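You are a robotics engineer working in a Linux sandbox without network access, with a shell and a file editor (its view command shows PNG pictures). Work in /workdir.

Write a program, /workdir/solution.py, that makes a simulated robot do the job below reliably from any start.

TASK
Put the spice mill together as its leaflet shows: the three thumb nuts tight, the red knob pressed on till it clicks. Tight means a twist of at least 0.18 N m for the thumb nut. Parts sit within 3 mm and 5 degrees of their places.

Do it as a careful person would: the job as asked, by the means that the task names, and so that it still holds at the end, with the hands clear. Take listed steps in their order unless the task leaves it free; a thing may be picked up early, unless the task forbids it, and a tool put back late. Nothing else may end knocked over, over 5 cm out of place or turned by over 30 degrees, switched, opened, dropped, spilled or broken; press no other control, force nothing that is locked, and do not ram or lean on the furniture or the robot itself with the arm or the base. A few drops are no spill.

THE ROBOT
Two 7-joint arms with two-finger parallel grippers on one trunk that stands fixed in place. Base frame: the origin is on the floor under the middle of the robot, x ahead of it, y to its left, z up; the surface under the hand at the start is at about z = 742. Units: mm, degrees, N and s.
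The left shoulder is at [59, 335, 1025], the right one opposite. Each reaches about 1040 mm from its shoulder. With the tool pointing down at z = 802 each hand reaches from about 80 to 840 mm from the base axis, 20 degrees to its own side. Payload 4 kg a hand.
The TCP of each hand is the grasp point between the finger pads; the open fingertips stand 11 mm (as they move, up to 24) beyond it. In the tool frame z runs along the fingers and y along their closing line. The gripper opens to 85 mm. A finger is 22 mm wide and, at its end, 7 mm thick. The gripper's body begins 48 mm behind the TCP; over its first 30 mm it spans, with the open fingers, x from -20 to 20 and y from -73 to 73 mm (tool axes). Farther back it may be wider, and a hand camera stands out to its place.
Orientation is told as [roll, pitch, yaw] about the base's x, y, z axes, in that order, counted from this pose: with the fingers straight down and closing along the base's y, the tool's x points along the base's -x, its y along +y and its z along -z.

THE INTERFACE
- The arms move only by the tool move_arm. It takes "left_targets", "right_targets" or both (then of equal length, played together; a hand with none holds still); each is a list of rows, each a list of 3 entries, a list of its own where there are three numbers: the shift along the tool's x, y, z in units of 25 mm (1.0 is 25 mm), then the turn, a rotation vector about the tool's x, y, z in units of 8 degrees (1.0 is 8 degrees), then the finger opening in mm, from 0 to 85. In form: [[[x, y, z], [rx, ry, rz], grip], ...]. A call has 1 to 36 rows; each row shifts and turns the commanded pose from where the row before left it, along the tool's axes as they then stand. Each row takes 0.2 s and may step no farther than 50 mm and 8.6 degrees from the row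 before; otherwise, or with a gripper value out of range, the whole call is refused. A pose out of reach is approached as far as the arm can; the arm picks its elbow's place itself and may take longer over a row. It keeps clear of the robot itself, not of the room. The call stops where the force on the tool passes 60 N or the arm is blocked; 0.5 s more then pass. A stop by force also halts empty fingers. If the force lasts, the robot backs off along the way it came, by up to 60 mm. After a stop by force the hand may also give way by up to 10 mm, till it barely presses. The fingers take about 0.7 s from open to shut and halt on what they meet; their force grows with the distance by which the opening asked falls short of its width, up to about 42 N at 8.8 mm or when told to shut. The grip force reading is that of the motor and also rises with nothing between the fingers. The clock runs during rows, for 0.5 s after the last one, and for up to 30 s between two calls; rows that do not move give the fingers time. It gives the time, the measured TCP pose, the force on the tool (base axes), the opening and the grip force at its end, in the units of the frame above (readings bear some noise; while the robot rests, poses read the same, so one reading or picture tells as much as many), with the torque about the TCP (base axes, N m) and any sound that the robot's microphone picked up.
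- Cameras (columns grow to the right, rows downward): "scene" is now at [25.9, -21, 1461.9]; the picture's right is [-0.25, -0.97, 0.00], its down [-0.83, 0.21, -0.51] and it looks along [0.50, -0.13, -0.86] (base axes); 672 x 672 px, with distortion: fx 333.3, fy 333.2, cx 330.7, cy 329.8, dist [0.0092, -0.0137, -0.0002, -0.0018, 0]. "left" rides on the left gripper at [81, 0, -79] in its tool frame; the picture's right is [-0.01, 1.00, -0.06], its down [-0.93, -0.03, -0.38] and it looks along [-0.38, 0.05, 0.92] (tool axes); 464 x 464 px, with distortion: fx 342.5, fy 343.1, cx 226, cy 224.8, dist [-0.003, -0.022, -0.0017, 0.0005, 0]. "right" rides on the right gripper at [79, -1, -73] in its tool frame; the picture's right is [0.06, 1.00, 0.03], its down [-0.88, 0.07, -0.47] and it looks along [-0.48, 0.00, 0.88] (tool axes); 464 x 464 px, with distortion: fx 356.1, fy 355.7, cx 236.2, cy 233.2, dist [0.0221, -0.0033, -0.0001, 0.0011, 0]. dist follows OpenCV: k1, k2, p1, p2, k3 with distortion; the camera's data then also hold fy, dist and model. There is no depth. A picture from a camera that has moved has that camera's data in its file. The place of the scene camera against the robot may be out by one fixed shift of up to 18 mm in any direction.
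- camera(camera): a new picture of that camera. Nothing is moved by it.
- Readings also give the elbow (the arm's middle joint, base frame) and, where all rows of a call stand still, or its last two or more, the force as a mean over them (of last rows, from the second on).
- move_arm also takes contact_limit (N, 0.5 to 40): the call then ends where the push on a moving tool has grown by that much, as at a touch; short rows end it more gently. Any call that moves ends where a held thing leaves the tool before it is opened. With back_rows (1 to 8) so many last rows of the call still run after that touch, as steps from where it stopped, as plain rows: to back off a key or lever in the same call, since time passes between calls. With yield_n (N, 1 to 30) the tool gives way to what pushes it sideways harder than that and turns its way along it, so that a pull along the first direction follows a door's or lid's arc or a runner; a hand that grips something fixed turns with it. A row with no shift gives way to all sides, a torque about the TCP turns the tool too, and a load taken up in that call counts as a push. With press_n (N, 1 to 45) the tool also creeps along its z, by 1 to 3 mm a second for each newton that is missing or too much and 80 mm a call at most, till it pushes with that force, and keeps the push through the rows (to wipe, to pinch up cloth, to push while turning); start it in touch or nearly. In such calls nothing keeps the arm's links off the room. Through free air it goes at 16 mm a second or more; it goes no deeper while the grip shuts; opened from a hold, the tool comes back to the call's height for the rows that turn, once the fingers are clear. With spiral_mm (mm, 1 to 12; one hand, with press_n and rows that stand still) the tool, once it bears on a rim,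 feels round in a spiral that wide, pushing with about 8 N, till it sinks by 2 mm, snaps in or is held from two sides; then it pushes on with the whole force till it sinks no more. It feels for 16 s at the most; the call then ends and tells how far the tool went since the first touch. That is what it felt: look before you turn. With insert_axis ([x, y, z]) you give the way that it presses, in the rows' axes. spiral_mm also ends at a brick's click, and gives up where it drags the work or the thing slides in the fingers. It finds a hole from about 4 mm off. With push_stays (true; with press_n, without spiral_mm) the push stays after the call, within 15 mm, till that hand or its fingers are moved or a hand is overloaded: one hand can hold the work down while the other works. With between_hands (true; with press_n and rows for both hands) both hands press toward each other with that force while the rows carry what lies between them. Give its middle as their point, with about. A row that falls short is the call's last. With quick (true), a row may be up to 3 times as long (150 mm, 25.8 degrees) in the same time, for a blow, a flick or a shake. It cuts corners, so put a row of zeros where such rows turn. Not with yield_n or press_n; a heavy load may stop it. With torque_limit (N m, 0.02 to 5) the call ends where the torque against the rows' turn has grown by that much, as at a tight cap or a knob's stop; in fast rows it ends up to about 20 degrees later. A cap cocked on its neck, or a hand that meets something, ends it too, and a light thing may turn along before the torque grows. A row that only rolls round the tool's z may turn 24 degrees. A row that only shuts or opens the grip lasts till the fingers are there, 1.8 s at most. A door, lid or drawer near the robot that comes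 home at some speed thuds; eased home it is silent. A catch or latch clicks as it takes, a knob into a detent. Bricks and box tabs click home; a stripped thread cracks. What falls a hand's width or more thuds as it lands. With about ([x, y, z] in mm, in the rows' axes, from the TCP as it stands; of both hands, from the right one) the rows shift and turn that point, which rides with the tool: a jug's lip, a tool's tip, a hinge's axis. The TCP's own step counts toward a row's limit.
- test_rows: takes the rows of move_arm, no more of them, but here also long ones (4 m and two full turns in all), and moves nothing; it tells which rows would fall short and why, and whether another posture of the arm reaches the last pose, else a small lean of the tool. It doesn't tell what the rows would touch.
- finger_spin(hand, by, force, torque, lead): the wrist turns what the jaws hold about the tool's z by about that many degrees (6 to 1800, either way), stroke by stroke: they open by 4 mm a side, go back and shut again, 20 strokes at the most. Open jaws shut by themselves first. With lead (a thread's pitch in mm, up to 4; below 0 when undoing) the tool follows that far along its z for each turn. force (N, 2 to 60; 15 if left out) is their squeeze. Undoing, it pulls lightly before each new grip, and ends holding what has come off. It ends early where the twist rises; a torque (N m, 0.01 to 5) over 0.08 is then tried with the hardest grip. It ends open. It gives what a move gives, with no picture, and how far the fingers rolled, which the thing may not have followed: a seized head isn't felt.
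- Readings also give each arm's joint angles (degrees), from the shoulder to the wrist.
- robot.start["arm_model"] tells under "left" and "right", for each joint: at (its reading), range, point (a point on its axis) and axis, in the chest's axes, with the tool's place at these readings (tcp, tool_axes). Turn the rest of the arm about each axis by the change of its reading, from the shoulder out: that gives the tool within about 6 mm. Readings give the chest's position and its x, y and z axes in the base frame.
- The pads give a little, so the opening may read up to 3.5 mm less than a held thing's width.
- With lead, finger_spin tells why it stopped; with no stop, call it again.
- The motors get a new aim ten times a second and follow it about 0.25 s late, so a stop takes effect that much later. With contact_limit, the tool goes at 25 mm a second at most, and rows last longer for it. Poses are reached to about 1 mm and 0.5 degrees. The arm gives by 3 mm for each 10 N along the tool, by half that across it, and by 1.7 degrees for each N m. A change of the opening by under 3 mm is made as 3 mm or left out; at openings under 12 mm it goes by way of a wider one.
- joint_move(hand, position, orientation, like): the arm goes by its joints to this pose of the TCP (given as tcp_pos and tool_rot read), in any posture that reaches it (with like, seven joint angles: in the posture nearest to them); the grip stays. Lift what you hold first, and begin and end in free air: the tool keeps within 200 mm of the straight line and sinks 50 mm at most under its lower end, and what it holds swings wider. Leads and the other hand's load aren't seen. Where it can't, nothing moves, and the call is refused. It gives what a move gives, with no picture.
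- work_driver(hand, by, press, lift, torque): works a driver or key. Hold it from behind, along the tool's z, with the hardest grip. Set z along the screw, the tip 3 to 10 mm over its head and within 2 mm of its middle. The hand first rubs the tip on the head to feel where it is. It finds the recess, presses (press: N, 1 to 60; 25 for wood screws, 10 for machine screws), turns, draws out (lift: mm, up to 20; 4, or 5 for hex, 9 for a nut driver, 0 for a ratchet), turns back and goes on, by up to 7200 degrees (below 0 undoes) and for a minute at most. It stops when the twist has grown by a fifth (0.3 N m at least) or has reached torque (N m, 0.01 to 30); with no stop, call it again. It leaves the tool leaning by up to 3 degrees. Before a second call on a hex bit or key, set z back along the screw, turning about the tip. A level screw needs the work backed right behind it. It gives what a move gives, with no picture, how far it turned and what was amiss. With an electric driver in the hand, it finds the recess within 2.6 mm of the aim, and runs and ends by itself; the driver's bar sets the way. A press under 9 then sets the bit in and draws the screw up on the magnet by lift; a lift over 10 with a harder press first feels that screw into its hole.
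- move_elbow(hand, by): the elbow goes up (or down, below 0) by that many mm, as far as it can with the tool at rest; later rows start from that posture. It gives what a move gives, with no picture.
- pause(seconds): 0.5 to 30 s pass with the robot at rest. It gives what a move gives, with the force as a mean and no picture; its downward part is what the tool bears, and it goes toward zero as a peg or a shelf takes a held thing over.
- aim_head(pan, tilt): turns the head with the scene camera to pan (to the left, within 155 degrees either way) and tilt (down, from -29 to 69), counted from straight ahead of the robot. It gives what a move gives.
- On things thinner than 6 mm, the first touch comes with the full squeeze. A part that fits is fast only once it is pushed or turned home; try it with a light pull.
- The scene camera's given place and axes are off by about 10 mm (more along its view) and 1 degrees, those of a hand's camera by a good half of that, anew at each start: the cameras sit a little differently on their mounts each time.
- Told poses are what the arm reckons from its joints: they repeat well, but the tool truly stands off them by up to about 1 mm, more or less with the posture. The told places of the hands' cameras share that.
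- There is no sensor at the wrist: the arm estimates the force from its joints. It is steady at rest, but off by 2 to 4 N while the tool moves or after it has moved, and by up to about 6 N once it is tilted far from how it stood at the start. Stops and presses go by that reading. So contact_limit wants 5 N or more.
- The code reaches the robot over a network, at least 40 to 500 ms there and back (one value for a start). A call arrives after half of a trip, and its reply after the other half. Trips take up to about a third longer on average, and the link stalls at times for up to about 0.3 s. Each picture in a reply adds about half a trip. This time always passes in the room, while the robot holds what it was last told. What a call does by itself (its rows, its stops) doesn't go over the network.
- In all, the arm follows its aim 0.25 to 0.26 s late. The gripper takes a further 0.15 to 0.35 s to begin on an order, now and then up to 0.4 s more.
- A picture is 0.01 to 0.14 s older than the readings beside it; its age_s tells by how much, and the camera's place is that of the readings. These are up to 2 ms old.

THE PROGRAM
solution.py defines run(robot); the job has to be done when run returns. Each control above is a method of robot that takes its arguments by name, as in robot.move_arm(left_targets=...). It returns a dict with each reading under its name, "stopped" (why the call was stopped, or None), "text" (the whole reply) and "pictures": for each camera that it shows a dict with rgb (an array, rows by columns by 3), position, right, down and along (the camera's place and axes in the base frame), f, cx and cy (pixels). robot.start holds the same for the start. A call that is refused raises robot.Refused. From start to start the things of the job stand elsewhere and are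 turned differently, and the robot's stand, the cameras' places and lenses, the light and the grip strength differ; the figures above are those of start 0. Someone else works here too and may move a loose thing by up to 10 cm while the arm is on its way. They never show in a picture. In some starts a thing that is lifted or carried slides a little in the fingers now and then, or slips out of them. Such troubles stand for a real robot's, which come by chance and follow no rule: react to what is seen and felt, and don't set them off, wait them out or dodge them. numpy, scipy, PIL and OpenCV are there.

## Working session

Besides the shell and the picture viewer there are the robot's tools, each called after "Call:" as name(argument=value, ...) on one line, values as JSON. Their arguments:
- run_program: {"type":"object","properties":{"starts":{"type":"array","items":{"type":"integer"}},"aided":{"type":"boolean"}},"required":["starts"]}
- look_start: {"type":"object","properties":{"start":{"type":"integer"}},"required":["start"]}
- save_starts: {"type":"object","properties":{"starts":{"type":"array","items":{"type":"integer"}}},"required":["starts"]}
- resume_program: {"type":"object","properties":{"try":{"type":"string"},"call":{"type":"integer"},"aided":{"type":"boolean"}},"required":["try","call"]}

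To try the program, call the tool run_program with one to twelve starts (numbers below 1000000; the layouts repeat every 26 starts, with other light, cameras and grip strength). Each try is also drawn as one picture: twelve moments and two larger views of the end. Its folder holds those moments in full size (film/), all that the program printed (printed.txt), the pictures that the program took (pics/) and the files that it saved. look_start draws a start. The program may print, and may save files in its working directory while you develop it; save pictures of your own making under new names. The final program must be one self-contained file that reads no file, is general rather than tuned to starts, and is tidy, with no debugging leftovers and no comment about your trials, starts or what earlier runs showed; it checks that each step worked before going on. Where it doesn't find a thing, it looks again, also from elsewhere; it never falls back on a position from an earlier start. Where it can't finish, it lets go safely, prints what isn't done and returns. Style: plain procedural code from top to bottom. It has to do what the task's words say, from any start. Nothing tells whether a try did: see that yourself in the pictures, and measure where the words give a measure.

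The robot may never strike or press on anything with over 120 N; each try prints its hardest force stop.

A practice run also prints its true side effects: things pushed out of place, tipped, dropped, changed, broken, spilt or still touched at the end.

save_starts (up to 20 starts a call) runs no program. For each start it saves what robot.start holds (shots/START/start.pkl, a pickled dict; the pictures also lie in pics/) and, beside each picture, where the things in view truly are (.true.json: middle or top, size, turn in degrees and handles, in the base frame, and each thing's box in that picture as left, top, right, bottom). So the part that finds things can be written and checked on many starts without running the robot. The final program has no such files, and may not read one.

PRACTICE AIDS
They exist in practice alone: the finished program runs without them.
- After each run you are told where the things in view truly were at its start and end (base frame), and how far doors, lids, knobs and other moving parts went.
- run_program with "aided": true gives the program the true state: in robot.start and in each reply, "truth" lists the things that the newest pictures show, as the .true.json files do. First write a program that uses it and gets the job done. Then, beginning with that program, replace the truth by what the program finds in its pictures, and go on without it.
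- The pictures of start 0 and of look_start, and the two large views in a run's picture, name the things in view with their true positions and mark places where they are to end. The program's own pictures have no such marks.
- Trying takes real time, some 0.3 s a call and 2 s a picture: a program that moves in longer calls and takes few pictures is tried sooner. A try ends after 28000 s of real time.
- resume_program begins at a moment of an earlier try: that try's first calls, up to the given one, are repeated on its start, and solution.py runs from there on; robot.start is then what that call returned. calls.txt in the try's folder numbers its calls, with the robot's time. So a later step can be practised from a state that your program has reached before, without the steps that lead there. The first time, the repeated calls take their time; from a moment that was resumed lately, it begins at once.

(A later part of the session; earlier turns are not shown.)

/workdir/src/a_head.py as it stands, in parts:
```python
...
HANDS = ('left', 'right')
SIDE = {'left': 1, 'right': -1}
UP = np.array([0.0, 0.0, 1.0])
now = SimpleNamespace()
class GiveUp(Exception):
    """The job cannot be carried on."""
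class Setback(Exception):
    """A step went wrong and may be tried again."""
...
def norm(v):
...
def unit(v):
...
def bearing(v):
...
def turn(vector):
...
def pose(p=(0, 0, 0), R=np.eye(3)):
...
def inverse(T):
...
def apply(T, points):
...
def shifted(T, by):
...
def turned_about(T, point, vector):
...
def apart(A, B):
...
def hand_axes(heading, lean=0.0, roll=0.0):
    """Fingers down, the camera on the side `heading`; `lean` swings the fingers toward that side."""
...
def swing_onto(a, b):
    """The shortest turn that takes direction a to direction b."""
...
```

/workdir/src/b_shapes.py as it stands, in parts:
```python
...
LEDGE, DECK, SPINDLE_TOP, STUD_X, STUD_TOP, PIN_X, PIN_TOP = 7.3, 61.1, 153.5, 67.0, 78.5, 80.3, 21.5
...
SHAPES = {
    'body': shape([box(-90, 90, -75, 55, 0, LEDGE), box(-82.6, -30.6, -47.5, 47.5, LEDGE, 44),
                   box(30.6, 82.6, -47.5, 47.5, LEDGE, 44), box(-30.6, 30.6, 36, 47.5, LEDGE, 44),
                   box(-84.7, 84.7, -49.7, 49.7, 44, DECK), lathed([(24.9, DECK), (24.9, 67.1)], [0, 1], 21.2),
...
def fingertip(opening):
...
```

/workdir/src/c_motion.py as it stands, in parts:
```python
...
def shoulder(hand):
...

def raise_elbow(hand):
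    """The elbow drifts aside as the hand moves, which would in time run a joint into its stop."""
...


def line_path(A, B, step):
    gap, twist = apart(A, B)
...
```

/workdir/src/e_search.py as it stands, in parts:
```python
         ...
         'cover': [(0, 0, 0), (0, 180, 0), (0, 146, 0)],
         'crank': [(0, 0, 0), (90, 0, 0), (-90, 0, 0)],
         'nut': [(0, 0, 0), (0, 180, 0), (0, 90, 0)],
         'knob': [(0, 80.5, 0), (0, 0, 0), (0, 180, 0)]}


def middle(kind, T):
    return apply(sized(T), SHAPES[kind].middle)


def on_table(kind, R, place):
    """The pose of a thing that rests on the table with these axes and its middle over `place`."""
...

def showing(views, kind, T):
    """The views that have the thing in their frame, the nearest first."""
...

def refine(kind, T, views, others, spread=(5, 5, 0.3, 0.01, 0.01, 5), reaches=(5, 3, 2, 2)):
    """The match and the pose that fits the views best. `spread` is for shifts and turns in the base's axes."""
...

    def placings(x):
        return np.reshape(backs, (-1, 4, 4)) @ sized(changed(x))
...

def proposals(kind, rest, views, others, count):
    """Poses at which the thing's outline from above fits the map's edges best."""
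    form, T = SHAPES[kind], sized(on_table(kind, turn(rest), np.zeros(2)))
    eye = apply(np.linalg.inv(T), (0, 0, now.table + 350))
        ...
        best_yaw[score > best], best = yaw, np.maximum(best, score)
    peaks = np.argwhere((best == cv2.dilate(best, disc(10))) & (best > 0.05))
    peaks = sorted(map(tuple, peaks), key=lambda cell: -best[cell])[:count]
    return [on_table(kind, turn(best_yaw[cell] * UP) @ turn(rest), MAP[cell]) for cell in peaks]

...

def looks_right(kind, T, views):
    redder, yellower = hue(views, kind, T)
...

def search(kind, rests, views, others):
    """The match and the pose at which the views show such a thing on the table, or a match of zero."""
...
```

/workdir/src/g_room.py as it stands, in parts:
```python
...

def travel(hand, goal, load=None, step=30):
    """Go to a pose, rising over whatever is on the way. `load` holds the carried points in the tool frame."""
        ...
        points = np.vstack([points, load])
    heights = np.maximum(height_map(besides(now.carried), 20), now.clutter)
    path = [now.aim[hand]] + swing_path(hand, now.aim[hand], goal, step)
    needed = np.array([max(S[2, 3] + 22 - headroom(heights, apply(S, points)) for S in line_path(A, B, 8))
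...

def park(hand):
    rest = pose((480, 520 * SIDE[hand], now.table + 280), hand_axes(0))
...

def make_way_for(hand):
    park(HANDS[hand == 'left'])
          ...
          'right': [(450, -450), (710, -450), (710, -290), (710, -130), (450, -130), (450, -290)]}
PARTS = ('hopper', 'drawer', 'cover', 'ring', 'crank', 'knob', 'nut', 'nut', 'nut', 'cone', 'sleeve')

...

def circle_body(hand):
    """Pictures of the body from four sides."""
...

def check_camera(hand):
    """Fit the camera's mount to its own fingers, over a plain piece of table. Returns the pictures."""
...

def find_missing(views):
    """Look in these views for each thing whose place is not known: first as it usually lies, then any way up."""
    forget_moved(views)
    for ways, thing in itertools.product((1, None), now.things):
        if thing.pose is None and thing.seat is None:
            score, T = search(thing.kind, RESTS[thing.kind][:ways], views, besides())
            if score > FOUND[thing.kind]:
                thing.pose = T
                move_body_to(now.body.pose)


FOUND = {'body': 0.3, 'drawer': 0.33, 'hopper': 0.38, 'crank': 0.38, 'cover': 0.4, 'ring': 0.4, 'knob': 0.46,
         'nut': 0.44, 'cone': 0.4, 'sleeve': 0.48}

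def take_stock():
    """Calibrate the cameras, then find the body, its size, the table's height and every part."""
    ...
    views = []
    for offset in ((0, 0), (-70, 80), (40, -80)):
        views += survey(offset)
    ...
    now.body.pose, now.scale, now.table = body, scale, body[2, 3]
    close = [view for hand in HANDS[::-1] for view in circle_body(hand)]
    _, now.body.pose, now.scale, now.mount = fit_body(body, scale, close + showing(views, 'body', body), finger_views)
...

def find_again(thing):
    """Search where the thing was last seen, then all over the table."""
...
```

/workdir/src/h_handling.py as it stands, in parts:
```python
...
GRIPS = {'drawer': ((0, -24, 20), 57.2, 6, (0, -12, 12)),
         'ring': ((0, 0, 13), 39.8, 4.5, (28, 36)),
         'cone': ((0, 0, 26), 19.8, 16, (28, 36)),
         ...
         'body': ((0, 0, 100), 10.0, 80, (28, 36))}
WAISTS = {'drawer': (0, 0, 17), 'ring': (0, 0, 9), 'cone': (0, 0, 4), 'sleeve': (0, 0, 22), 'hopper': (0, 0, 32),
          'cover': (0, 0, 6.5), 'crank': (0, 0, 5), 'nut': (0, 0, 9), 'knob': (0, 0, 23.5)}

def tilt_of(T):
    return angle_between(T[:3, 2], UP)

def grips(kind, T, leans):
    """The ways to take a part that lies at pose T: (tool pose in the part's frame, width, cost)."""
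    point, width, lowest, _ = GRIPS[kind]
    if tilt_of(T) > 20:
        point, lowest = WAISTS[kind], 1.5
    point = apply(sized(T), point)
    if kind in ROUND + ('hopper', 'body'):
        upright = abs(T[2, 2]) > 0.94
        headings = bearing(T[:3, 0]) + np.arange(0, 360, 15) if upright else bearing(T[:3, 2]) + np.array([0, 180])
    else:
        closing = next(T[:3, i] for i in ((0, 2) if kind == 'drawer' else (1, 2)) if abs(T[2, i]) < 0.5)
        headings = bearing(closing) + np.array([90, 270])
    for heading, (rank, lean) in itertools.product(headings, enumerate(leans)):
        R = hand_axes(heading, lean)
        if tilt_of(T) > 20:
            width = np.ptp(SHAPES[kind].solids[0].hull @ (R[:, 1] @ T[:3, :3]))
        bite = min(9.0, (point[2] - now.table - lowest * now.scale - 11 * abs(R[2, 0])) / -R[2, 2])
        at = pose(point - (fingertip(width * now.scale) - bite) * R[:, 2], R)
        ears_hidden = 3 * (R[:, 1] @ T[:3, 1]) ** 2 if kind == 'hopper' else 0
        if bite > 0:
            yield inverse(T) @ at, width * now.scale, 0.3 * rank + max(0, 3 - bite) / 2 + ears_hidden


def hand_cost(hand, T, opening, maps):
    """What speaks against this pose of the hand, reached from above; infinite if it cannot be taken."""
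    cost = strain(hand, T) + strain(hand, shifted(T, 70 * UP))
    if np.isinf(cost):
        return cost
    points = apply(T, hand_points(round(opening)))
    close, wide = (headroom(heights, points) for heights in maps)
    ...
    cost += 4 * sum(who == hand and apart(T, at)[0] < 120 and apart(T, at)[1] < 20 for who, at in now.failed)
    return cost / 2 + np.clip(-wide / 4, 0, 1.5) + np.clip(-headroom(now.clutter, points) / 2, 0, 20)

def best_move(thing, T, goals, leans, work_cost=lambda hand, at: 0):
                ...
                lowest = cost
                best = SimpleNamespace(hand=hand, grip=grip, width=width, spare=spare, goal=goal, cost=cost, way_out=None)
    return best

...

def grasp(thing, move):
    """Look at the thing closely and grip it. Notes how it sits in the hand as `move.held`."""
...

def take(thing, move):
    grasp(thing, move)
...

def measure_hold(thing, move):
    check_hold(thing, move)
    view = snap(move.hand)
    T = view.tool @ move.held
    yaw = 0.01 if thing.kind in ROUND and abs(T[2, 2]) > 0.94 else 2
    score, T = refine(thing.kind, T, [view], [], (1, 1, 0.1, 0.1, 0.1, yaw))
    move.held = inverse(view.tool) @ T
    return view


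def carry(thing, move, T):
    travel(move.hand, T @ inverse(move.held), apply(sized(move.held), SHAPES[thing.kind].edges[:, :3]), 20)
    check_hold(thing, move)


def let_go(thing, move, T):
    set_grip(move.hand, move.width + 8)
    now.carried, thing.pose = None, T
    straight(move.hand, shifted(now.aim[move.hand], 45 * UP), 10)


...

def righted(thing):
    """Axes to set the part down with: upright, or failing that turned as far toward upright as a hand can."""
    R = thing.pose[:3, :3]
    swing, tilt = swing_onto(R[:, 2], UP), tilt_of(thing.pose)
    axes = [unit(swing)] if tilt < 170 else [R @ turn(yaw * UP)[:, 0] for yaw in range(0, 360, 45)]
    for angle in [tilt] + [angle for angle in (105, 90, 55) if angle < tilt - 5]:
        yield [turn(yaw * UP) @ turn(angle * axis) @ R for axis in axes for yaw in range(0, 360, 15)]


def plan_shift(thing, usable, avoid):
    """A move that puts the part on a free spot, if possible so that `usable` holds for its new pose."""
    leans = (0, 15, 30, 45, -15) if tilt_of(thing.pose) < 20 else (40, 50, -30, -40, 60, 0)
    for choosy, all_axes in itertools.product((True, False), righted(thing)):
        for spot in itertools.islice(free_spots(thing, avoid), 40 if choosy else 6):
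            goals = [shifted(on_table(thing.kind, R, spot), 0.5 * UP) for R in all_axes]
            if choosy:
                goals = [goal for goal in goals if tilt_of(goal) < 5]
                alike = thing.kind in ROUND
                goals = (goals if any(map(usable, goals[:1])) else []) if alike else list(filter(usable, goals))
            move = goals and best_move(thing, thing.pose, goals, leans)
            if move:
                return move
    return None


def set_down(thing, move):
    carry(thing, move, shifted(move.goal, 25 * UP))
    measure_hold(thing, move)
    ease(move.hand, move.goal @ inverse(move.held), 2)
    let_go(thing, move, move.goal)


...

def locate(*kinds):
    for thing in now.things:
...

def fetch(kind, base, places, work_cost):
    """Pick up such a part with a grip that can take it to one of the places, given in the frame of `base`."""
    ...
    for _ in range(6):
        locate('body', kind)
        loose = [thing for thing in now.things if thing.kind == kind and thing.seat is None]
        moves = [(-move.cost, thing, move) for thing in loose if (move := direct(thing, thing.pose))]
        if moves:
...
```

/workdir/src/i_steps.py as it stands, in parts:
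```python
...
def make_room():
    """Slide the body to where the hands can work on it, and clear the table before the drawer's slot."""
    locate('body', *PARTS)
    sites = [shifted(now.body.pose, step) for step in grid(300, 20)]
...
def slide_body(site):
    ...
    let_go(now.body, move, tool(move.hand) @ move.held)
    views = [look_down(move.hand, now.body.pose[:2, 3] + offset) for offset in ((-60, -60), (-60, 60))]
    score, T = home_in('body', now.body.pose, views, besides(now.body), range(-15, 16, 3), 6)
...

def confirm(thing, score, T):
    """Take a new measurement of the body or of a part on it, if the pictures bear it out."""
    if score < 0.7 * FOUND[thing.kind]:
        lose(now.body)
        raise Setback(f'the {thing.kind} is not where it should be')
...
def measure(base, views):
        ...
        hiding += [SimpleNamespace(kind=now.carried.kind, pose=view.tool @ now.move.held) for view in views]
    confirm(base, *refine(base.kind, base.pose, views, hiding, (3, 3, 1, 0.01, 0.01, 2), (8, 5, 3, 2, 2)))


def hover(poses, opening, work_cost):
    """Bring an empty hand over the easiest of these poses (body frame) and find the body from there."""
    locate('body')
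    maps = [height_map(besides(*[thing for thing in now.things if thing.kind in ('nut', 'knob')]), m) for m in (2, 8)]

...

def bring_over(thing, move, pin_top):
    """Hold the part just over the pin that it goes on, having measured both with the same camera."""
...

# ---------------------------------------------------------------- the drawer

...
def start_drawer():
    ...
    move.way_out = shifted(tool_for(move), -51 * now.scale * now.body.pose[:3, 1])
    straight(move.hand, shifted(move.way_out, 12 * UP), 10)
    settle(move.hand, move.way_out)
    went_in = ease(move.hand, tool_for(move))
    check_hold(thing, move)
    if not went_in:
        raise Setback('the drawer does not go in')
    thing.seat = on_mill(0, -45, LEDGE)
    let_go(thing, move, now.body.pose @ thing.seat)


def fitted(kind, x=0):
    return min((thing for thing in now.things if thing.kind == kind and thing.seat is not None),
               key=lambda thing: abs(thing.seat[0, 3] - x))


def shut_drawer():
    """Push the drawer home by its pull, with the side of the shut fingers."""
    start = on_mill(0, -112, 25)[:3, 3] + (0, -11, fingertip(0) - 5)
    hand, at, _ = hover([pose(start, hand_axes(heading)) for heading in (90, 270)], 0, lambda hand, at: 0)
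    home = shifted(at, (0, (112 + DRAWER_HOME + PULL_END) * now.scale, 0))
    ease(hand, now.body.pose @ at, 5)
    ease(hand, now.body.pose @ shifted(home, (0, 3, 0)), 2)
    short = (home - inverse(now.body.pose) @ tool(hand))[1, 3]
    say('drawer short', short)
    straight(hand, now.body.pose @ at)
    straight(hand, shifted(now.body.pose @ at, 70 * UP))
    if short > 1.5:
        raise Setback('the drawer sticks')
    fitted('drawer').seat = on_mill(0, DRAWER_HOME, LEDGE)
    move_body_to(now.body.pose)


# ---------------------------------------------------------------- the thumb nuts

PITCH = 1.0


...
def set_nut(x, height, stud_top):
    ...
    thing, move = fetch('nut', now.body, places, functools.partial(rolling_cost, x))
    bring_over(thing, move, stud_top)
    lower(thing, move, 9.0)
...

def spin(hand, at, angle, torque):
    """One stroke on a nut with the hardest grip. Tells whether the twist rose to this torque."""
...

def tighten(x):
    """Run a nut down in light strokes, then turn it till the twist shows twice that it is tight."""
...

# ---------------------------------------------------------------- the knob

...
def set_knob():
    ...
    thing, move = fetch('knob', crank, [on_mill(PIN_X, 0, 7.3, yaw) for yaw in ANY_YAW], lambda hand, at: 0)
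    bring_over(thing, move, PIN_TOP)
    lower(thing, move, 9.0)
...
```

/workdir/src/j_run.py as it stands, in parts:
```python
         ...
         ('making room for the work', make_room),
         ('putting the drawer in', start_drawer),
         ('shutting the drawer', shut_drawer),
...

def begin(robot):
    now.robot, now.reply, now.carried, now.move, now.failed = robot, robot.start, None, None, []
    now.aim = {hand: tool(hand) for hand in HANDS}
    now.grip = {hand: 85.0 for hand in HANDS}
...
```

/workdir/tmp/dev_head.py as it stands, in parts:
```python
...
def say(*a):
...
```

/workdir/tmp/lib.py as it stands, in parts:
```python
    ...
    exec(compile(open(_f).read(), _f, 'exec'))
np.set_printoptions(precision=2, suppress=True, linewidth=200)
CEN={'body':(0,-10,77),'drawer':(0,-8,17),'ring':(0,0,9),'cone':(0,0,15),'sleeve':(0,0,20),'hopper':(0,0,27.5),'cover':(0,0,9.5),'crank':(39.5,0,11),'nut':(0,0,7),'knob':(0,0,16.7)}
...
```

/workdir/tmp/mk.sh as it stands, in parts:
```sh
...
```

```bash
cd /workdir && cp -r src tmp/src_026 && python3 - <<'E'
import re
def sub(path, old, new, count=1):
    s=open(path).read()
    assert old in s, (path, old)
    open(path,'w').write(s.replace(old,new,count))
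def cut(path, start, end, new):
    s=open(path).read()
    i=s.index(start); j=s.index(end,i) if end else len(s)
    open(path,'w').write(s[:i]+new+s[j:])
open('tmp/ed.py','w').write('''
def sub(path, old, new, count=1):
    path='/workdir/src/'+path; s=open(path).read()
    assert old in s, (path, old)
    open(path,'w').write(s.replace(old,new,count))
def cut(path, start, end, new):
    path='/workdir/src/'+path; s=open(path).read()
    i=s.index(start); j=s.index(end,i) if end else len(s)
    open(path,'w').write(s[:i]+new+s[j:])
''')
E
cat > tmp/e1.py <<'E'
exec(open('/workdir/tmp/ed.py').read())
# ---- motion
cut('c_motion.py','def raise_elbow','def line_path','''def elbow_drift(hand):
    """The elbow drifts aside as the hand moves, which would in time run a joint into its stop."""
    return abs(reading(hand, 'joint angles')[2])


def raise_elbow(hand):
    highest = shoulder(hand)[2] + UPPER_ARM * np.cos(np.radians(posture(hand, tool(hand))[1]))
    sag = highest - reading(hand, 'elbow')[2]
    if 25 < elbow_drift(hand) < 90 and sag > 8:
        now.reply = now.robot.move_elbow(hand=hand, by=float(min(sag + 10, 200)))


def unwind(hand, T):
    """Go to this pose by the joints, ending with the elbow up."""
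    angles = Rotation.from_matrix(T[:3, :3] * [-1, 1, -1]).as_euler('xyz', degrees=True)
    now.reply = now.robot.joint_move(hand=hand, position=T[:3, 3].tolist(), orientation=angles.tolist(),
                                     like=posture(hand, T).tolist())
    now.aim[hand] = tool(hand)


''')
# ---- search
sub('e_search.py',"'crank': [(0, 0, 0), (90, 0, 0), (-90, 0, 0)],","'crank': [(0, 0, 0), (90, 0, 0), (-90, 0, 0), (179.6, 0, 11.9)],")
sub('e_search.py','''(0, 0, 0), (0, 180, 0)]}
''','''(0, 0, 0), (0, 180, 0)]}

# The match at which a thing counts as found at first sight.
FOUND = {'body': 0.3, 'drawer': 0.33, 'hopper': 0.38, 'crank': 0.38, 'cover': 0.4, 'ring': 0.4, 'knob': 0.46,
         'nut': 0.44, 'cone': 0.4, 'sleeve': 0.48}
''')
cut('e_search.py','def on_table','def showing','''def underside(kind, T):
    return apply(sized(T), SHAPES[kind].hull)[:, 2].min()


def resting(kind, R, place, floor=0.0):
    """The pose of a thing with these axes and its middle over `place`, lying `floor` over the table."""
    T = pose(R=R)
    return shifted(T, np.r_[place[:2] - middle(kind, T)[:2], now.table + floor - underside(kind, T)])


''')
cut('e_search.py','def refine','    def placings','''def refine(kind, T, views, others, spread=(5, 5, 0.3, 0.01, 0.01, 5), reaches=(5, 3, 2, 2), axes=np.eye(3)):
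    """The match and the pose that fits the views best. `spread` is for shifts along and turns about the axes."""
    centre, backs = middle(kind, T), [inverse(eye_pose(view)) for view in views]

    def changed(x):
        return shifted(turned_about(T, centre, axes @ x[3:]), axes @ x[:3])

''')
sub('e_search.py','def proposals(kind, rest, views, others, count):','def proposals(kind, rest, views, others, count, floor=0.0, allowed=True):')
sub('e_search.py','sized(on_table(kind, turn(rest), np.zeros(2)))','sized(resting(kind, turn(rest), np.zeros(2), floor))')
sub('e_search.py','(best > 0.05))','(best > 0.05) & allowed)')
sub('e_search.py','[on_table(kind, turn(best_yaw[cell] * UP) @ turn(rest), MAP[cell])','[resting(kind, turn(best_yaw[cell] * UP) @ turn(rest), MAP[cell], floor)')
sub('e_search.py','def looks_right','''def fit_leaning(kind, guess, views, others):
    """The match and the pose of a part that may lie askew on something, near the guess."""
    tried, shifts = [], grid(6, 1.5, 9) + 7 * UP
    for swing in grid(20, 10):
        T = turned_about(guess, middle(kind, guess), swing)
        score, shift = slide([thinned(sight(view, kind, T, others), 2) for view in views], shifts)
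        tried.append((score, shifted(T, shift)))
    return best_first([refine(kind, T, views, others, (3, 3, 3, 6, 6, 6), (8, 5, 3, 2, 2))
                       for _, T in best_first(tried)[:3]])[0]


def looks_right''')
cut('e_search.py','def search',None,'''def search(kind, rests, views, floor=0.0):
    """The matches and poses, best first, at which the views show such a thing lying `floor` over the table."""
    others = besides()
    heights = height_map(others, 0) - floor
    covering = besides(now.body) if floor else others
    found = [home_in(kind, guess, views, others, [yaw]) for rest in rests
             for guess in proposals(kind, rest, views, covering, 4, floor, abs(heights) < 6.5) for yaw in (0, 180)]
    return [(score, T) for score, T in best_first(found) if score > 0.18 and looks_right(kind, T, views)
            and np.mean(heights[footprint(kind, T) > 0] > 6.5) < 0.3]
''')
# ---- room
cut('g_room.py','def park','def make_way_for','''def rest_pose(hand):
    return pose((480, 520 * SIDE[hand], now.table + 280), hand_axes(0))


def park(hand):
    if apart(now.aim[hand], rest_pose(hand))[0] > 20:
        travel(hand, rest_pose(hand), step=40)
        if elbow_drift(hand) > 20:
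            unwind(hand, rest_pose(hand))


''')
cut('g_room.py','def circle_body','def check_camera','''def viewpoints(hand, target, distance):
    """Poses in reach and clear of everything from which the hand's camera sees the target from several sides."""
    heights, poses = obstacles(), []
    for side, lean in ((-100, 0), (-35, 28), (20, -12), (100, 10)):
        R = hand_axes(bearing(target - shoulder(hand)) + side, lean)
        for _ in range(4):
            T = pose(target - R @ apply(now.mount[hand], (0, -25, distance)), R)
            T = within_reach(hand, shifted(T, max(0, 30 - headroom(heights, apply(T, hand_points(85)))) * UP))
            R = T[:3, :3]
        poses += [T] if np.isfinite(strain(hand, T)) else []
    return poses


def look_around(target, distance=200, hands=HANDS):
    """Pictures of a place from several sides, by the hand that gets round it best."""
    plans = {hand: viewpoints(hand, target, distance) for hand in hands}
    hand = max(hands, key=lambda hand: len(plans[hand]) - norm(tool(hand)[:3, 3] - target) / 1000)
    make_way_for(hand)
    now.grip[hand], views = 85.0, []
    for T in plans[hand]:
        travel(hand, T, step=40)
        views.append(snap(hand))
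    return views


''')
sub('g_room.py','def travel(','''def obstacles():
    return np.maximum(height_map(besides(now.carried), 20), now.clutter)


def travel(''')
sub('g_room.py',"    heights = np.maximum(height_map(besides(now.carried), 20), now.clutter)\n    path","    heights = obstacles()\n    path")
cut('g_room.py','def find_missing','def take_stock','''def find_missing(views):
    """Look in these views for each part, as it usually lies or on its other end."""
    for thing in now.things:
        if thing.pose is None:
            rests = RESTS[thing.kind]
            on_end = [rest for rest in rests[1:] if thing.kind in ROUND and rest[1] % 180 == 0]
            found = search(thing.kind, rests[:1] + on_end, views)
            if found and found[0][0] > FOUND[thing.kind]:
                thing.pose = found[0][1]


''')
sub('g_room.py',"for view in circle_body(hand)]","for view in look_around(apply(body, (0, 0, 70)), 235, [hand])]")
cut('g_room.py','def find_again',None,'''def inspect(kind, found):
    """Look closely at the best of the finds. Gives the pose of the way of lying that fits best, if any fits."""
    place, others = middle(kind, found[0][1]), besides()
    views = look_around(place, 235 if kind == 'body' else 190)
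    score, T = best_first([home_in(kind, T, views, others, (-10, 0, 10))
                           for _, T in found if norm(middle(kind, T) - place) < 20])[0]
    if kind != 'body':
        askew = fit_leaning(kind, T, views, others)
        score, T = askew if askew[0] > score + 0.05 and apart(askew[1], T)[1] > 5 else (score, T)
    say('inspect', kind, score, tilt_of(T), true_off(kind, T))
    return T if score > 0.75 * FOUND[kind] else None


def find_again(thing):
    """Search where the thing was last seen, then all over the table. It may lie any way up, or on the mill."""
    floors = [0] if now.body.pose is None else [0, LEDGE * now.scale, DECK * now.scale]
    for offset in [None] * (thing.last_seen is not None) + SURVEY_OFFSETS:
        views = survey(offset) if offset else [look_down(nearer_hand(thing.last_seen), thing.last_seen[:2] + step, 310)
                                               for step in ((-110, 0), (0, -70), (0, 70))]
        forget_moved(views)
        found = best_first([find for floor in floors for find in search(thing.kind, RESTS[thing.kind], views, floor)])
        say('finds', [(round(s, 2), np.round(middle(thing.kind, T)).tolist(), round(tilt_of(T))) for s, T in found[:6]])
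        for _ in range(3):
            if found:
                thing.pose = inspect(thing.kind, found)
                if thing.pose is not None:
                    return move_body_to(now.body.pose)
                found = [find for find in found if norm(middle(thing.kind, find[1]) - middle(thing.kind, found[0][1])) > 20]
    raise GiveUp(f'the {thing.kind} is nowhere to be seen')
''')
sub('g_room.py',"PARTS = (","SURVEY_OFFSETS = [(0, 0), (-70, 80), (40, -80)]\nPARTS = (")
sub('g_room.py',"for offset in ((0, 0), (-70, 80), (40, -80)):","for offset in SURVEY_OFFSETS:")
E
python3 tmp/e1.py; cat tmp/t3.py; grep -n "on_table" src/*.py; python3 - <<'E'
import json,glob,collections
c=collections.defaultdict(list)
for f in sorted(glob.glob('/workdir/shots/*/pics/000_scene.true.json')):
    d=json.load(open(f)); d=d if isinstance(d,list) else d.get('things') or list(d.values())[0]
    for t in d:
        if t.get('tilt'): c[t['name']].append((f.split('/')[3],t['tilt']))
print(dict(c))
E
```

```text
from lib import *
for run in (RUNS+OLD)[int(sys.argv[1])::2]:
    V,T=calibrated(run)
    S=[v for v in V if v.tag in('survey',)]
    bare=bare_table(S)
    now.things=[SimpleNamespace(kind=k,pose=None,seat=None,last_seen=None) for k in ('body',)+PARTS]; now.body=now.things[0]
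    now.carried=None; now.failed=[]
    now.body.pose=[t for t in T if t.kind=='body'][0].pose
    out=[]
    for th in now.things[1:]:
        sc,th.pose=search(th.kind,RESTS[th.kind][:1],S,besides())
        err=min(norm((middle(th.kind,th.pose)-t.centre)[:2]) for t in T if t.kind==th.kind) if th.pose is not None else 99
        out.append('%s %.0f%s'%(th.kind[:3],100*sc,'!%.0f'%err if err>2.5 else ''))
    for k in ('nut','knob'):
        out.append('false %s %.0f'%(k,100*search(k,RESTS[k],S,besides())[0]))
    chart_room(bare)
    t0=time.time()
    sites = [shifted(now.body.pose, step) for step in grid(300, 20)]
    site = min((T for T in sites if T[0, 3] >= min(430, now.body.pose[0, 3])), key=site_cost)
    print(run[-7:],' '.join(out)); print('     body',now.body.pose[:2,3].round(),round(bearing(now.body.pose[:3,0])),'cost %.1f'%site_cost(now.body.pose),'->',(site-now.body.pose)[:2,3],'%.1f'%site_cost(site),[t.kind for t in standing_in(work_area(site))],'%.0fs'%(time.time()-t0),flush=True)
    pickle.dump((0,dict(vars(now))),open('/workdir/tmp/state_%s.pkl'%run.split('start')[-1],'wb'))
src/h_handling.py:189:            goals = [shifted(on_table(thing.kind, R, spot), 0.5 * UP) for R in all_axes]
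{'crank knob': [('0', 81), ('1', 81), ('10', 81), ('11', 81), ('12', 81), ('2', 81), ('26', 81), ('260', 81), ('261', 81), ('27', 81), ('28', 81), ('29', 81), ('3', 81), ('4', 81), ('5', 81), ('52', 81), ('53', 81), ('54', 81), ('55', 81), ('6', 81), ('7', 81), ('8', 81), ('9', 81)]}
```

```bash
cd /workdir && cat > tmp/e2.py <<'E'
exec(open('/workdir/tmp/ed.py').read())
F='h_handling.py'
sub(F,"'ring': ((0, 0, 13), 39.8, 4.5, (28, 36)),","'ring': ((0, 0, 14), 39.8, 5.5, (28, 36)),")
cut(F,'WAISTS =','def tilt_of','''# Where a part is held that has fallen on its head, or a flat one on its side.
WAISTS = {'drawer': (0, 0, 17), 'ring': (0, 0, 4), 'cone': (0, 0, 3), 'sleeve': (0, 0, 12), 'hopper': (0, 0, 12),
          'cover': (0, 0, 6.5), 'crank': (0, 0, 5), 'nut': (0, 0, 6.5), 'knob': (0, 0, 22)}


''')
cut(F,'def grips','def hand_cost','''def grips(kind, T, leans):
    """The ways to take a part that lies at pose T: (tool pose in the part's frame, width, cost)."""
    point, width, lowest, _ = GRIPS[kind]
    fallen, flat = tilt_of(T) > 20, kind in ('drawer', 'crank')
    by_waist = tilt_of(T) > (20 if flat else 130)
    point = apply(sized(T), WAISTS[kind] if by_waist else point)
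    room = point[2] - (underside(kind, T) + 1.8 if fallen else T[2, 3] + lowest * now.scale)
    if flat:
        closing = min((T[:3, i] for i in ((0, 2) if kind == 'drawer' else (1, 2))), key=lambda axis: abs(axis[2]))
        headings = bearing(closing) + np.array([90, 270])
    elif abs(T[2, 2]) > 0.94:
        headings = bearing(T[:3, 0]) + np.arange(0, 360, 45 if fallen else 15)
    else:
        headings = bearing(T[:3, 2]) + np.array([0, 180])
    for heading, (rank, lean), corner in itertools.product(headings, enumerate(leans), (0, 6) if fallen else (0,)):
        R = hand_axes(heading, lean)
        if by_waist:
            width = np.ptp(SHAPES[kind].solids[0].hull @ (R[:, 1] @ T[:3, :3]))
        bite = min(9.0, (room - (11 - corner) * abs(R[2, 0])) / -R[2, 2])
        at = pose(point - R @ (-corner * np.sign(R[2, 0]), 0, fingertip(width * now.scale) - bite), R)
        ears_hidden = 3 * (R[:, 1] @ T[:3, 1]) ** 2 if kind == 'hopper' else 0
        if bite > 0:
            yield inverse(T) @ at, width * now.scale, 0.3 * rank + max(0, 3 - bite) / 2 + corner / 6 + ears_hidden


''')
cut(F,"    cost = strain(hand, T) + strain(hand, shifted(T, 70 * UP))","    points = apply(T, hand_points","""    if T[2, 2] > -0.42 or np.isinf(cost := strain(hand, T) + strain(hand, shifted(T, 70 * UP))):
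        return np.inf
""")
sub(F,"return cost / 2 + np.clip(-wide","return cost / 2 + 6 * abs(T[2, 1]) + np.clip(-wide")
cut(F,'def grasp','def take(','''def look_at(thing, views):
    """Measure a loose thing that the hand is about to take."""
    kind, others = thing.kind, besides(thing)
    score, T = home_in(kind, thing.pose, views[-1:], others, reach=5)
    if score < 0.6 * FOUND[kind]:
        lose(thing)
        raise Setback(f'the {kind} is no longer where it was')
    yaw = 0.01 if kind in ROUND and abs(T[2, 2]) > 0.94 else 3
    _, thing.pose = refine(kind, T, views, others, (3, 3, 0.5, 0.01, 0.01, yaw))


def grasp(thing, move):
    """Look at the thing closely and grip it. Notes how it sits in the hand as `move.held`."""
    hand = move.hand
    make_way_for(hand)
    now.grip[hand] = 85.0
    travel(hand, shifted(thing.pose @ move.grip, 70 * UP))
    views = [snap(hand)]
    look_at(thing, views)
    straight(hand, shifted(thing.pose @ move.grip, 32 * UP), rest=2)
    look_at(thing, views + [snap(hand)])
    set_grip(hand, move.width + move.spare)
    if not ease(hand, thing.pose @ move.grip):
        now.failed.append((hand, thing.pose @ move.grip))
        lose(thing)
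        raise Setback(f'the fingers met something beside the {thing.kind}')
    settle(hand, thing.pose @ move.grip)
    set_grip(hand, max(0, move.width - 12))
    now.carried, now.move, move.held = thing, move, inverse(tool(hand)) @ thing.pose
    if thing.kind in ROUND:
        axis = move.held[:3, 2]
        move.held = turned_about(move.held, fingertip(move.width) * UP, swing_onto(axis, axis * [1, 0, 1]))
    check_hold(thing, move)


''')
sub(F,"cost=cost, way_out=None)","cost=cost,\n                                       way_out=None, match=0.0)")
cut(F,'def measure_hold','def carry(','''def measure_hold(thing, move):
    """Measure how the part sits in the fingers. It counts as having slid only if that fits clearly better."""
    check_hold(thing, move)
    kind, view = thing.kind, snap(move.hand)
    T, axes = view.tool @ move.held, view.tool[:3, :3]
    yaw = 0.01 if kind in ROUND and abs(T[2, 2]) > 0.94 else 2
    stayed, tried = refine(kind, T, [view], [], (1, 1, 0.1, 0.1, 0.1, yaw)), []
    shifts = (grid(4, 0.5)[:, :2] * [0.5, 1] + [0, 4]) @ [np.cross(axes[:, 1], UP), -UP]
    for swing in range(-12, 13, 3):
        guess = turned_about(stayed[1], apply(view.tool, 15 * UP), swing * axes[:, 1])
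        score, shift = slide([sight(view, kind, guess, [])], shifts)
        tried.append((score - abs(swing) / 300, shifted(guess, shift)))
    slid = refine(kind, best_first(tried)[0][1], [view], [], (1, 0.3, 1, 0.01, 1, 0.01), (3, 2, 2), axes)
    say('   hold', kind, move.match, stayed[0], slid[0], middle(kind, slid[1]) - middle(kind, T), apart(slid[1], T)[1])
    move.match, T = slid if slid[0] > max(stayed[0] + 0.1, 0.7 * move.match) else stayed
    move.held = inverse(view.tool) @ T
    return view


''')
cut(F,'def righted','def set_down','''def righted(thing):
    """Sets of axes to put the part down with, the best first: upright, turned part of the way, or only swung round."""
    R, tilt = thing.pose[:3, :3], tilt_of(thing.pose)
    axes = [unit(np.cross(R[:, 2], UP))] if tilt < 160 else [R @ turn(yaw * UP)[:, 0] for yaw in range(0, 360, 45)]
    angles = [105, 90] if tilt > 130 else [tilt]
    for angle in angles + [55] * (tilt > 60 and thing.kind in ('drawer', 'crank')) + [0] * (tilt > 20):
        choices = [turn(yaw * UP) @ turn(angle * axis) @ R for axis in axes for yaw in range(0, 360, 15)]
        yield [R for R in choices if abs(R[2, 2]) > 0.94 or abs(bearing(R[:, 2])) > 110]


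def plan_shift(thing, usable, avoid):
    """A move that puts the part on a free spot, if possible so that `usable` holds for its new pose."""
    fallen = tilt_of(thing.pose) > 20
    leans = (40, 50, -30, -40, 60, 0) if fallen else (0, 15, 30, 45, -15)
    for choices in righted(thing):
        upright = choices[0][2, 2] > 0.99
        for choosy, drop in itertools.product((True, False)[not upright:], (0.5, 4)[:1 + fallen]):
            spots = 0
            for spot in free_spots(thing, avoid):
                goals = [resting(thing.kind, R, spot, drop) for R in choices]
                if choosy:
                    goals = goals * bool(usable(goals[0])) if thing.kind in ROUND else list(filter(usable, goals))
                if move := goals and best_move(thing, thing.pose, goals, leans):
                    return move
                if (spots := spots + bool(goals)) == 4:
                    break
    return None


''')
sub(F,"    let_go(thing, move, move.goal)\n","""    let_go(thing, move, resting(thing.kind, move.goal[:3, :3], middle(thing.kind, move.goal)))
    if tilt_of(move.goal) > 5 or underside(thing.kind, move.goal) > now.table + 5:
        lose(thing)
""")
cut(F,'def locate','def fetch','''def locate():
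    for thing in now.things * 3:
        if thing.pose is None:
            find_again(thing)


''')
sub(F,"locate('body', kind)","locate()")
sub(F,"moves = [(-move.cost, thing, move) for thing in loose if (move := direct(thing, thing.pose))]",
"moves = [(-move.cost - apart(thing.pose, move.goal)[0] / 300, thing, move)\n                 for thing in loose if (move := direct(thing, thing.pose))]")
sub(F,"""        raise_elbow(hand)
""","""        raise_elbow(hand)
        if elbow_drift(hand) > 60:
            straight(hand, within_reach(hand, shifted(tool(hand), max(0, now.table + 280 - tool(hand)[2, 3]) * UP)))
            unwind(hand, rest_pose(hand))
""")
F='i_steps.py'
sub(F,"locate('body', *PARTS)","locate()")
cut(F,"    views = [look_down(move.hand, now.body","def confirm","""    views = look_around(apply(now.body.pose, (0, 0, 70)), 235)
    confirm(now.body, *home_in('body', now.body.pose, views, besides(now.body), range(-20, 21, 2), 8))


""")
sub(F,"if score < 0.7 * FOUND[thing.kind]:\n        lose(now.body)","if score < 0.6 * FOUND[thing.kind]:\n        lose(now.body)")
cut(F,"    confirm(base, *refine(base.kind","def hover","""    guesses = (base.pose, home_in(base.kind, base.pose, views, hiding, range(-6, 7, 2))[1])
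    confirm(base, *best_first([refine(base.kind, guess, views, hiding, (3, 3, 1, 0.01, 0.01, 2)) for guess in guesses])[0])


""")
sub(F,"    locate('body')\n","    locate()\n")
cut(F,'def bring_over','# ---------------------------------------------------------------- the drawer','''def fitted(kind, x=None):
    """The part of this kind that is on the mill, if need be at this x, or None."""
    return next((thing for thing in now.things if thing.kind == kind and thing.seat is not None
                 and (x is None or abs(thing.seat[0, 3] - x) < 20)), None)


def thread_on(thing, move, pin_top, enough):
    """Bring the part over its pin, measure both with the same camera, and let it down. Tells if it is still held."""
    rise = pin_top * now.scale - move.place[2, 3]
    back = -unit(tool_for(move)[:3, 0] * [1, 1, 0])
    carry(thing, move, shifted(move.base.pose @ move.place, (rise + 45) * UP + 25 * back))
    views = [measure_hold(thing, move)]
    straight(move.hand, tool_for(move, rise + 40))
    check_hold(thing, move)
    straight(move.hand, tool_for(move, rise + 10), 8, rest=3)
    if holding(move):
        measure(move.base, views + [measure_hold(thing, move)])
        move.way_out = tool_for(move, rise + 25)
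        settle(move.hand, tool_for(move, rise + 3), move.held[:3, 3], 0.25)
        lower(thing, move, enough)
    return holding(move)


def lower(thing, move, enough):
    """Let the part down till it is no more than `enough` over its place, feeling for the hole if it sticks."""
    for _ in range(4):
        if holding(move):
            ease(move.hand, tool_for(move), 2.5 if height_left(move) > 30 else 1.2)
        say('   left', height_left(move))
        if height_left(move) < enough or not holding(move):
            return
        play(move.hand, [], rest=3, press_n=8, spiral_mm=3, insert_axis=(-now.aim[move.hand][2, :3]).tolist())
        move.place = shifted(move.place, ((tool(move.hand) - tool_for(move))[:3, 3] * [1, 1, 0]) @ move.base.pose[:3, :3])
    raise Setback(f'the {thing.kind} does not go on')


def gap_of(thing, views):
    """How far a part on the mill stands out from its seat; infinite if the pictures do not show it there."""
    axes = now.body.pose[:3, :3] @ turn((90, 0, 0)) if thing.kind == 'drawer' else np.eye(3)
    others, guess = besides(thing), shifted(thing.pose, 3 * axes[:, 2])
    shifts = np.array(list(itertools.product((-0.7, 0, 0.7), (-0.7, 0, 0.7), np.arange(-5, 10, 0.3))))
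    _, shift = slide([sight(view, thing.kind, guess, others) for view in views], shifts @ axes.T)
    score, T = refine(thing.kind, shifted(guess, shift), views, others, (0.3, 0.3, 2, 0.01, 0.01, 0.3), (3, 2, 2), axes)
    say('   gap', thing.kind, (T - thing.pose)[:3, 3] @ axes, score)
    return (T - thing.pose)[:3, 3] @ axes[:, 2] if score > 0.22 else np.inf


def check_seat(thing, slack):
    """Make sure that a part sits where it was put, looking from several sides if one picture leaves doubt."""
    locate()
    hand = min(HANDS, key=lambda hand: apart(tool(hand), thing.pose)[0])
    if gap_of(thing, [snap(hand)]) < slack:
        return
    views = look_around(middle(thing.kind, thing.pose))
    measure(now.body, views)
    if gap_of(thing, views) > slack:
        score, T = fit_leaning(thing.kind, thing.pose, views, besides(thing))
        say('   askew', score, tilt_of(T), true_off(thing.kind, T))
        if apart(T, thing.pose)[0] > slack or score < 0.22:
            lose(thing)
            thing.pose = T if score > 0.75 * FOUND[thing.kind] else None
            raise Setback(f'the {thing.kind} does not sit where it should')


def stack(kind, height, drop, yaws=ANY_YAW):
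    """Thread a part on the spindle and let it go `drop` over its seat."""
    def work_cost(hand, at):
        return strain(hand, shifted(at, (SPINDLE_TOP - height + 40) * UP)) / 2

    if not fitted(kind):
        thing, move = fetch(kind, now.body, [on_mill(0, 0, height + drop, yaw) for yaw in yaws], work_cost)
        thread_on(thing, move, SPINDLE_TOP, 3.5)
        thing.seat = on_mill(0, 0, height, bearing(move.place[:3, 0]))
        let_go(thing, move, now.body.pose @ thing.seat)
    check_seat(fitted(kind), 3.5)


''')
cut(F,"    straight(move.hand, shifted(move.way_out, 12 * UP), 10)","# ---------------------------------------------------------------- the thumb nuts",'''    straight(move.hand, shifted(move.way_out, 12 * UP), 10)
    settle(move.hand, move.way_out)
    ease(move.hand, tool_for(move))
    check_hold(thing, move)
    if apart(tool(move.hand), tool_for(move))[0] > 8:
        raise Setback('the drawer does not go in')
    thing.seat = on_mill(0, -45, LEDGE)
    let_go(thing, move, now.body.pose @ thing.seat)


def shut_drawer():
    """Push the drawer home by its pull, with the shut fingers."""
    def work_cost(hand, at):
        return strain(hand, shifted(at, 60 * now.body.pose[:3, 1]))

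    if not fitted('drawer'):
        start_drawer()
    pushing = [pose(on_mill(0, -119, 22)[:3, 3], R) @ pose((-edge, 0, -fingertip(0)))
               for R, edge in ((hand_axes(270), -11), (hand_axes(90, 28), 11))]
    hand, at, _ = hover(pushing, 0, work_cost)
    home = shifted(at, (0, (119 + DRAWER_HOME + PULL_END) * now.scale, 0))
    ease(hand, now.body.pose @ at, 5)
    ease(hand, now.body.pose @ shifted(home, (0, 3.5, 0)), 2)
    short = (home - inverse(now.body.pose) @ tool(hand))[1, 3]
    say('drawer short', short)
    straight(hand, now.body.pose @ at)
    straight(hand, shifted(now.body.pose @ at, 70 * UP))
    if short > 5:
        raise Setback('the drawer sticks')
    fitted('drawer').seat = on_mill(0, DRAWER_HOME, LEDGE)
    move_body_to(now.body.pose)
    set_grip(hand, 85)
    check_seat(fitted('drawer'), 3.5)


''')
cut(F,"    bring_over(thing, move, stud_top)","def spin","""    if thread_on(thing, move, stud_top, 8.5):
        straight(move.hand, tool_for(move, height_left(move) - 0.7), 1)
        play(move.hand, rolling(now.aim[move.hand], 0, swing_at(x)))
    thing.seat = on_mill(x, 0, height)
    let_go(thing, move, now.body.pose @ thing.seat)


""")
cut(F,"def tighten","# ---------------------------------------------------------------- the knob",'''def run_down(thing, hand, at, swing, gap):
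    """Turn a nut in light strokes till the pictures show that it sinks no more."""
    width = GRIPS['nut'][1] * now.scale
    for attempt in range(12):
        here = shifted(at, np.clip(gap - 0.5, 0, 10) * UP)
        if not ease(hand, here, 4):
            raise Setback('the fingers met something beside the nut')
        settle(hand, here)
        here, strokes = now.aim[hand], int(np.clip(gap / PITCH * 180 / swing, 3, 8))
        stroke = [None, width - 2, *rolling(here, -swing, swing), None, width + 8]
        again = (rolling(here, swing, -swing) + stroke) * (strokes - 1)
        if play(hand, rolling(here, 0, -swing) + stroke + again + rolling(here, swing, 0), rest=2):
            raise Setback('the hand met something while it turned the nut')
        before, gap = gap, gap_of(thing, [snap(hand)])
        if np.isinf(gap):
            raise Setback('the nut is out of sight')
        if attempt and gap < 3 and before - gap < 0.5 * PITCH * strokes * swing / 180:
            return
    raise Setback('the nut does not go down')


def screw_on(x, height, stud_top):
    """Run a nut down its stud, then turn it with the hardest grip till the twist has shown twice that it is tight."""
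    if not fitted('nut', x):
        set_nut(x, height, stud_top)
    thing, swing, width = fitted('nut', x), swing_at(x), GRIPS['nut'][1] * now.scale
    check_seat(thing, 13)
    seat = thing.seat[:3, 3] + (fingertip(width) + 3.5 * now.scale) * UP
    hand, at, views = hover([pose(seat, hand_axes(yaw)) for yaw in ANY_YAW], width + 10, functools.partial(rolling_cost, x))
    at, proofs = now.body.pose @ at, 0
    run_down(thing, hand, at, swing, gap_of(thing, views))
    for angle, torque in [(2 * swing, 0.33), (40, 0.25)] * 8:
        if proofs < 2:
            proofs += spin(hand, at, angle, torque)
    straight(hand, at)
    straight(hand, shifted(at, 45 * UP), 10)
    if proofs < 2:
        raise Setback('the nut does not get tight')


''')
cut(F,"    bring_over(thing, move, PIN_TOP)",None,'''    now.clicked = thread_on(thing, move, PIN_TOP, 9.0) and press(move.hand, [17])
    thing.seat = crank.seat @ move.place
    let_go(thing, move, now.body.pose @ thing.seat)


def click_knob():
    """Put the knob on; unless it clicks at once, press on it with the shut fingers."""
    if not fitted('knob'):
        set_knob()
    knob = fitted('knob')
    check_seat(knob, 4 if now.clicked else 12)
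    if not now.clicked:
        top = apply(sized(knob.seat), (0, 0, 32.5)) + fingertip(0) * UP
        hand, at, _ = hover([pose(top, hand_axes(yaw)) for yaw in ANY_YAW], 0, lambda hand, at: 0)
        ease(hand, shifted(now.body.pose @ at, -2 * UP))
        now.clicked = press(hand, [25, 35, 45])
        straight(hand, shifted(tool(hand), 45 * UP), 10)
    if not now.clicked:
        raise Setback('the knob does not click')
''')
F='j_run.py'
cut(F,"         ('putting the drawer in'","\n\ndef begin","""         ('putting the drawer in', shut_drawer),
         ('fitting the ring', stack, 'ring', 61.5, 3),
         ('fitting the cone', stack, 'cone', 61.5, 4),
         ('fitting the sleeve', stack, 'sleeve', 91.6, 2),
         ('fitting the hopper', stack, 'hopper', 61.5, 1.2, (0, 180)),
         ('screwing the first nut on', screw_on, -STUD_X, 67.0, STUD_TOP),
         ('screwing the second nut on', screw_on, STUD_X, 67.0, STUD_TOP),
         ('fitting the cover', stack, 'cover', 111.3, 1.2),
         ('fitting the crank', stack, 'crank', 131.3, 0.7, (2,)),
         ('screwing the top nut on', screw_on, 0, 141.6, SPINDLE_TOP),
         ('pressing the knob on', click_knob),
         ('checking that the top nut is still tight', screw_on, 0, 141.6, SPINDLE_TOP)]
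""")
E
python3 tmp/e2.py && sh tmp/mk.sh full
```

```text
ok
```

```bash
cd /workdir && cat > tmp/e3.py <<'E'
exec(open('/workdir/tmp/ed.py').read())
F='h_handling.py'
sub(F,"""    straight(hand, shifted(thing.pose @ move.grip, 32 * UP), rest=2)
    look_at(thing, views + [snap(hand)])
    set_grip(hand, move.width + move.spare)
""","""    set_grip(hand, move.width + move.spare)
    straight(hand, shifted(thing.pose @ move.grip, 25 * UP), rest=2)
    look_at(thing, views + [snap(hand)])
""")
sub(F," or underside(thing.kind, move.goal) > now.table + 5","")
sub(F,"way_out=None, match=0.0)","way_out=None, match=0.0, kept=True)")
F='i_steps.py'
sub(F,"""        lower(thing, move, enough)
    return holding(move)""","""        lower(thing, move, enough)
    move.kept = holding(move)""")
sub(F,"and let it down. Tells if it is still held.","and let it down.")
sub(F,"    if thread_on(thing, move, stud_top, 8.5):\n","    thread_on(thing, move, stud_top, 8.5)\n    if move.kept:\n")
sub(F,"    now.clicked = thread_on(thing, move, PIN_TOP, 9.0) and press","    thread_on(thing, move, PIN_TOP, 9.0)\n    now.clicked = move.kept and press")
sub(F,"    if gap_of(thing, [snap(hand)]) < slack:","    if now.move.kept and gap_of(thing, [snap(hand)]) < slack:")
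cut('g_room.py','def obstacles','def travel','''def obstacles():
    """The heights to stay over; a thing that was lost may be anywhere near where it was last seen."""
    unsure = [(norm(MAP - thing.last_seen[:2]) < 200) * np.float32(175 if thing is now.body else 60)
              for thing in now.things if thing.pose is None and thing.last_seen is not None]
    return np.max([height_map(besides(now.carried), 20), now.clutter, *unsure], axis=0)


''')
E
python3 tmp/e3.py; sed -i 's/^np.set_printoptions(precision=2, suppress=True, linewidth=200)/&\ndef say(*a): print(*[round(float(x),2) if isinstance(x,(float,np.floating)) else x for x in a],flush=True)\ndef true_off(*a): return ""/' tmp/lib.py
cat > tmp/t9.py <<'E'
exec(open('/workdir/tmp/lib.py').read())
def check_hold(*a): pass
out=[]
def say(*a): out.append(a)
for run in sys.argv[1:]:
    cp(run+'/cp_01.pkl'); m=0; prev=None
    for f in fits(run):
        if f['who']=='grasp': m=0
        if f['who']!='measure_hold': continue
        v=picview(run,*f['views'][0])
        snap=lambda hand: v
        mv=SimpleNamespace(hand=v.hand,held=inverse(v.tool)@f['T'],match=m); t0=time.time()
        measure_hold(SimpleNamespace(kind=f['kind']),mv); m=mv.match
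        a=out[-1]
        if a[4]>a[3]+0.03: print(run[-7:],f['n'],a[1],'%.2f %.2f %.2f'%a[2:5],a[5],'%.1f'%a[6],'TAKEN' if m==a[4] else '','%.1fs'%(time.time()-t0))
print(len(out))
E
python3 tmp/t9.py runs/026_*
```

```text
_start0 4 cover 0.57 0.23 0.61 [-0.18 -0.02 -3.77] 0.3 TAKEN 0.0s
_start1 17 ring 0.46 0.51 0.57 [ 0.22 -0.09 -0.18] 2.6  0.0s
_start1 22 cone 0.00 0.47 0.56 [-0.98  0.45 -4.  ] 0.6  0.0s
_start1 28 sleeve 0.00 0.36 0.42 [-1.59 -2.83 -1.21] 9.7  0.0s
_start1 67 nut 0.00 0.59 0.62 [ 0.26  0.38 -0.92] 0.1  0.0s
_start1 68 nut 0.59 0.38 0.45 [-1.46 -0.08 -1.62] 0.1  0.0s
start10 23 ring 0.54 0.39 0.52 [-0.08 -0.4   0.84] 5.0 TAKEN 0.0s
start10 35 sleeve 0.47 0.36 0.42 [ 0.    0.11 -0.31] 0.3  0.0s
start10 62 nut 0.70 0.66 0.70 [-0.06 -0.34 -0.06] 2.2  0.0s
_start5 4 ring 0.53 0.58 0.66 [0.09 0.11 0.07] 1.0  0.0s
_start5 16 ring 0.00 0.49 0.56 [ 0.09  0.05 -0.42] 2.7  0.0s
_start5 17 ring 0.49 0.30 0.41 [ 0.01  0.26 -0.27] 3.0 TAKEN 0.0s
_start5 22 cone 0.00 0.50 0.56 [-0.43 -0.51 -0.39] 1.7  0.0s
_start5 77 crank 0.51 0.53 0.57 [-0.41 -0.84 -0.87] 0.3  0.0s
_start5 96 knob 0.00 0.56 0.62 [0.25 0.51 0.54] 0.7  0.0s
_start5 97 knob 0.56 0.52 0.58 [0.13 0.13 0.85] 0.9  0.0s
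_start6 11 drawer 0.53 0.31 0.61 [-0.31  0.04 -1.6 ] 2.8 TAKEN 0.1s
_start7 15 drawer 0.44 0.40 0.44 [ 0.04 -0.54  0.08] 0.4  0.1s
_start7 20 drawer 0.00 0.45 0.50 [ 0.9   0.34 -0.1 ] 0.4  0.1s
_start7 21 drawer 0.45 0.38 0.43 [-0.32 -0.83 -0.28] 0.1  0.1s
108
```

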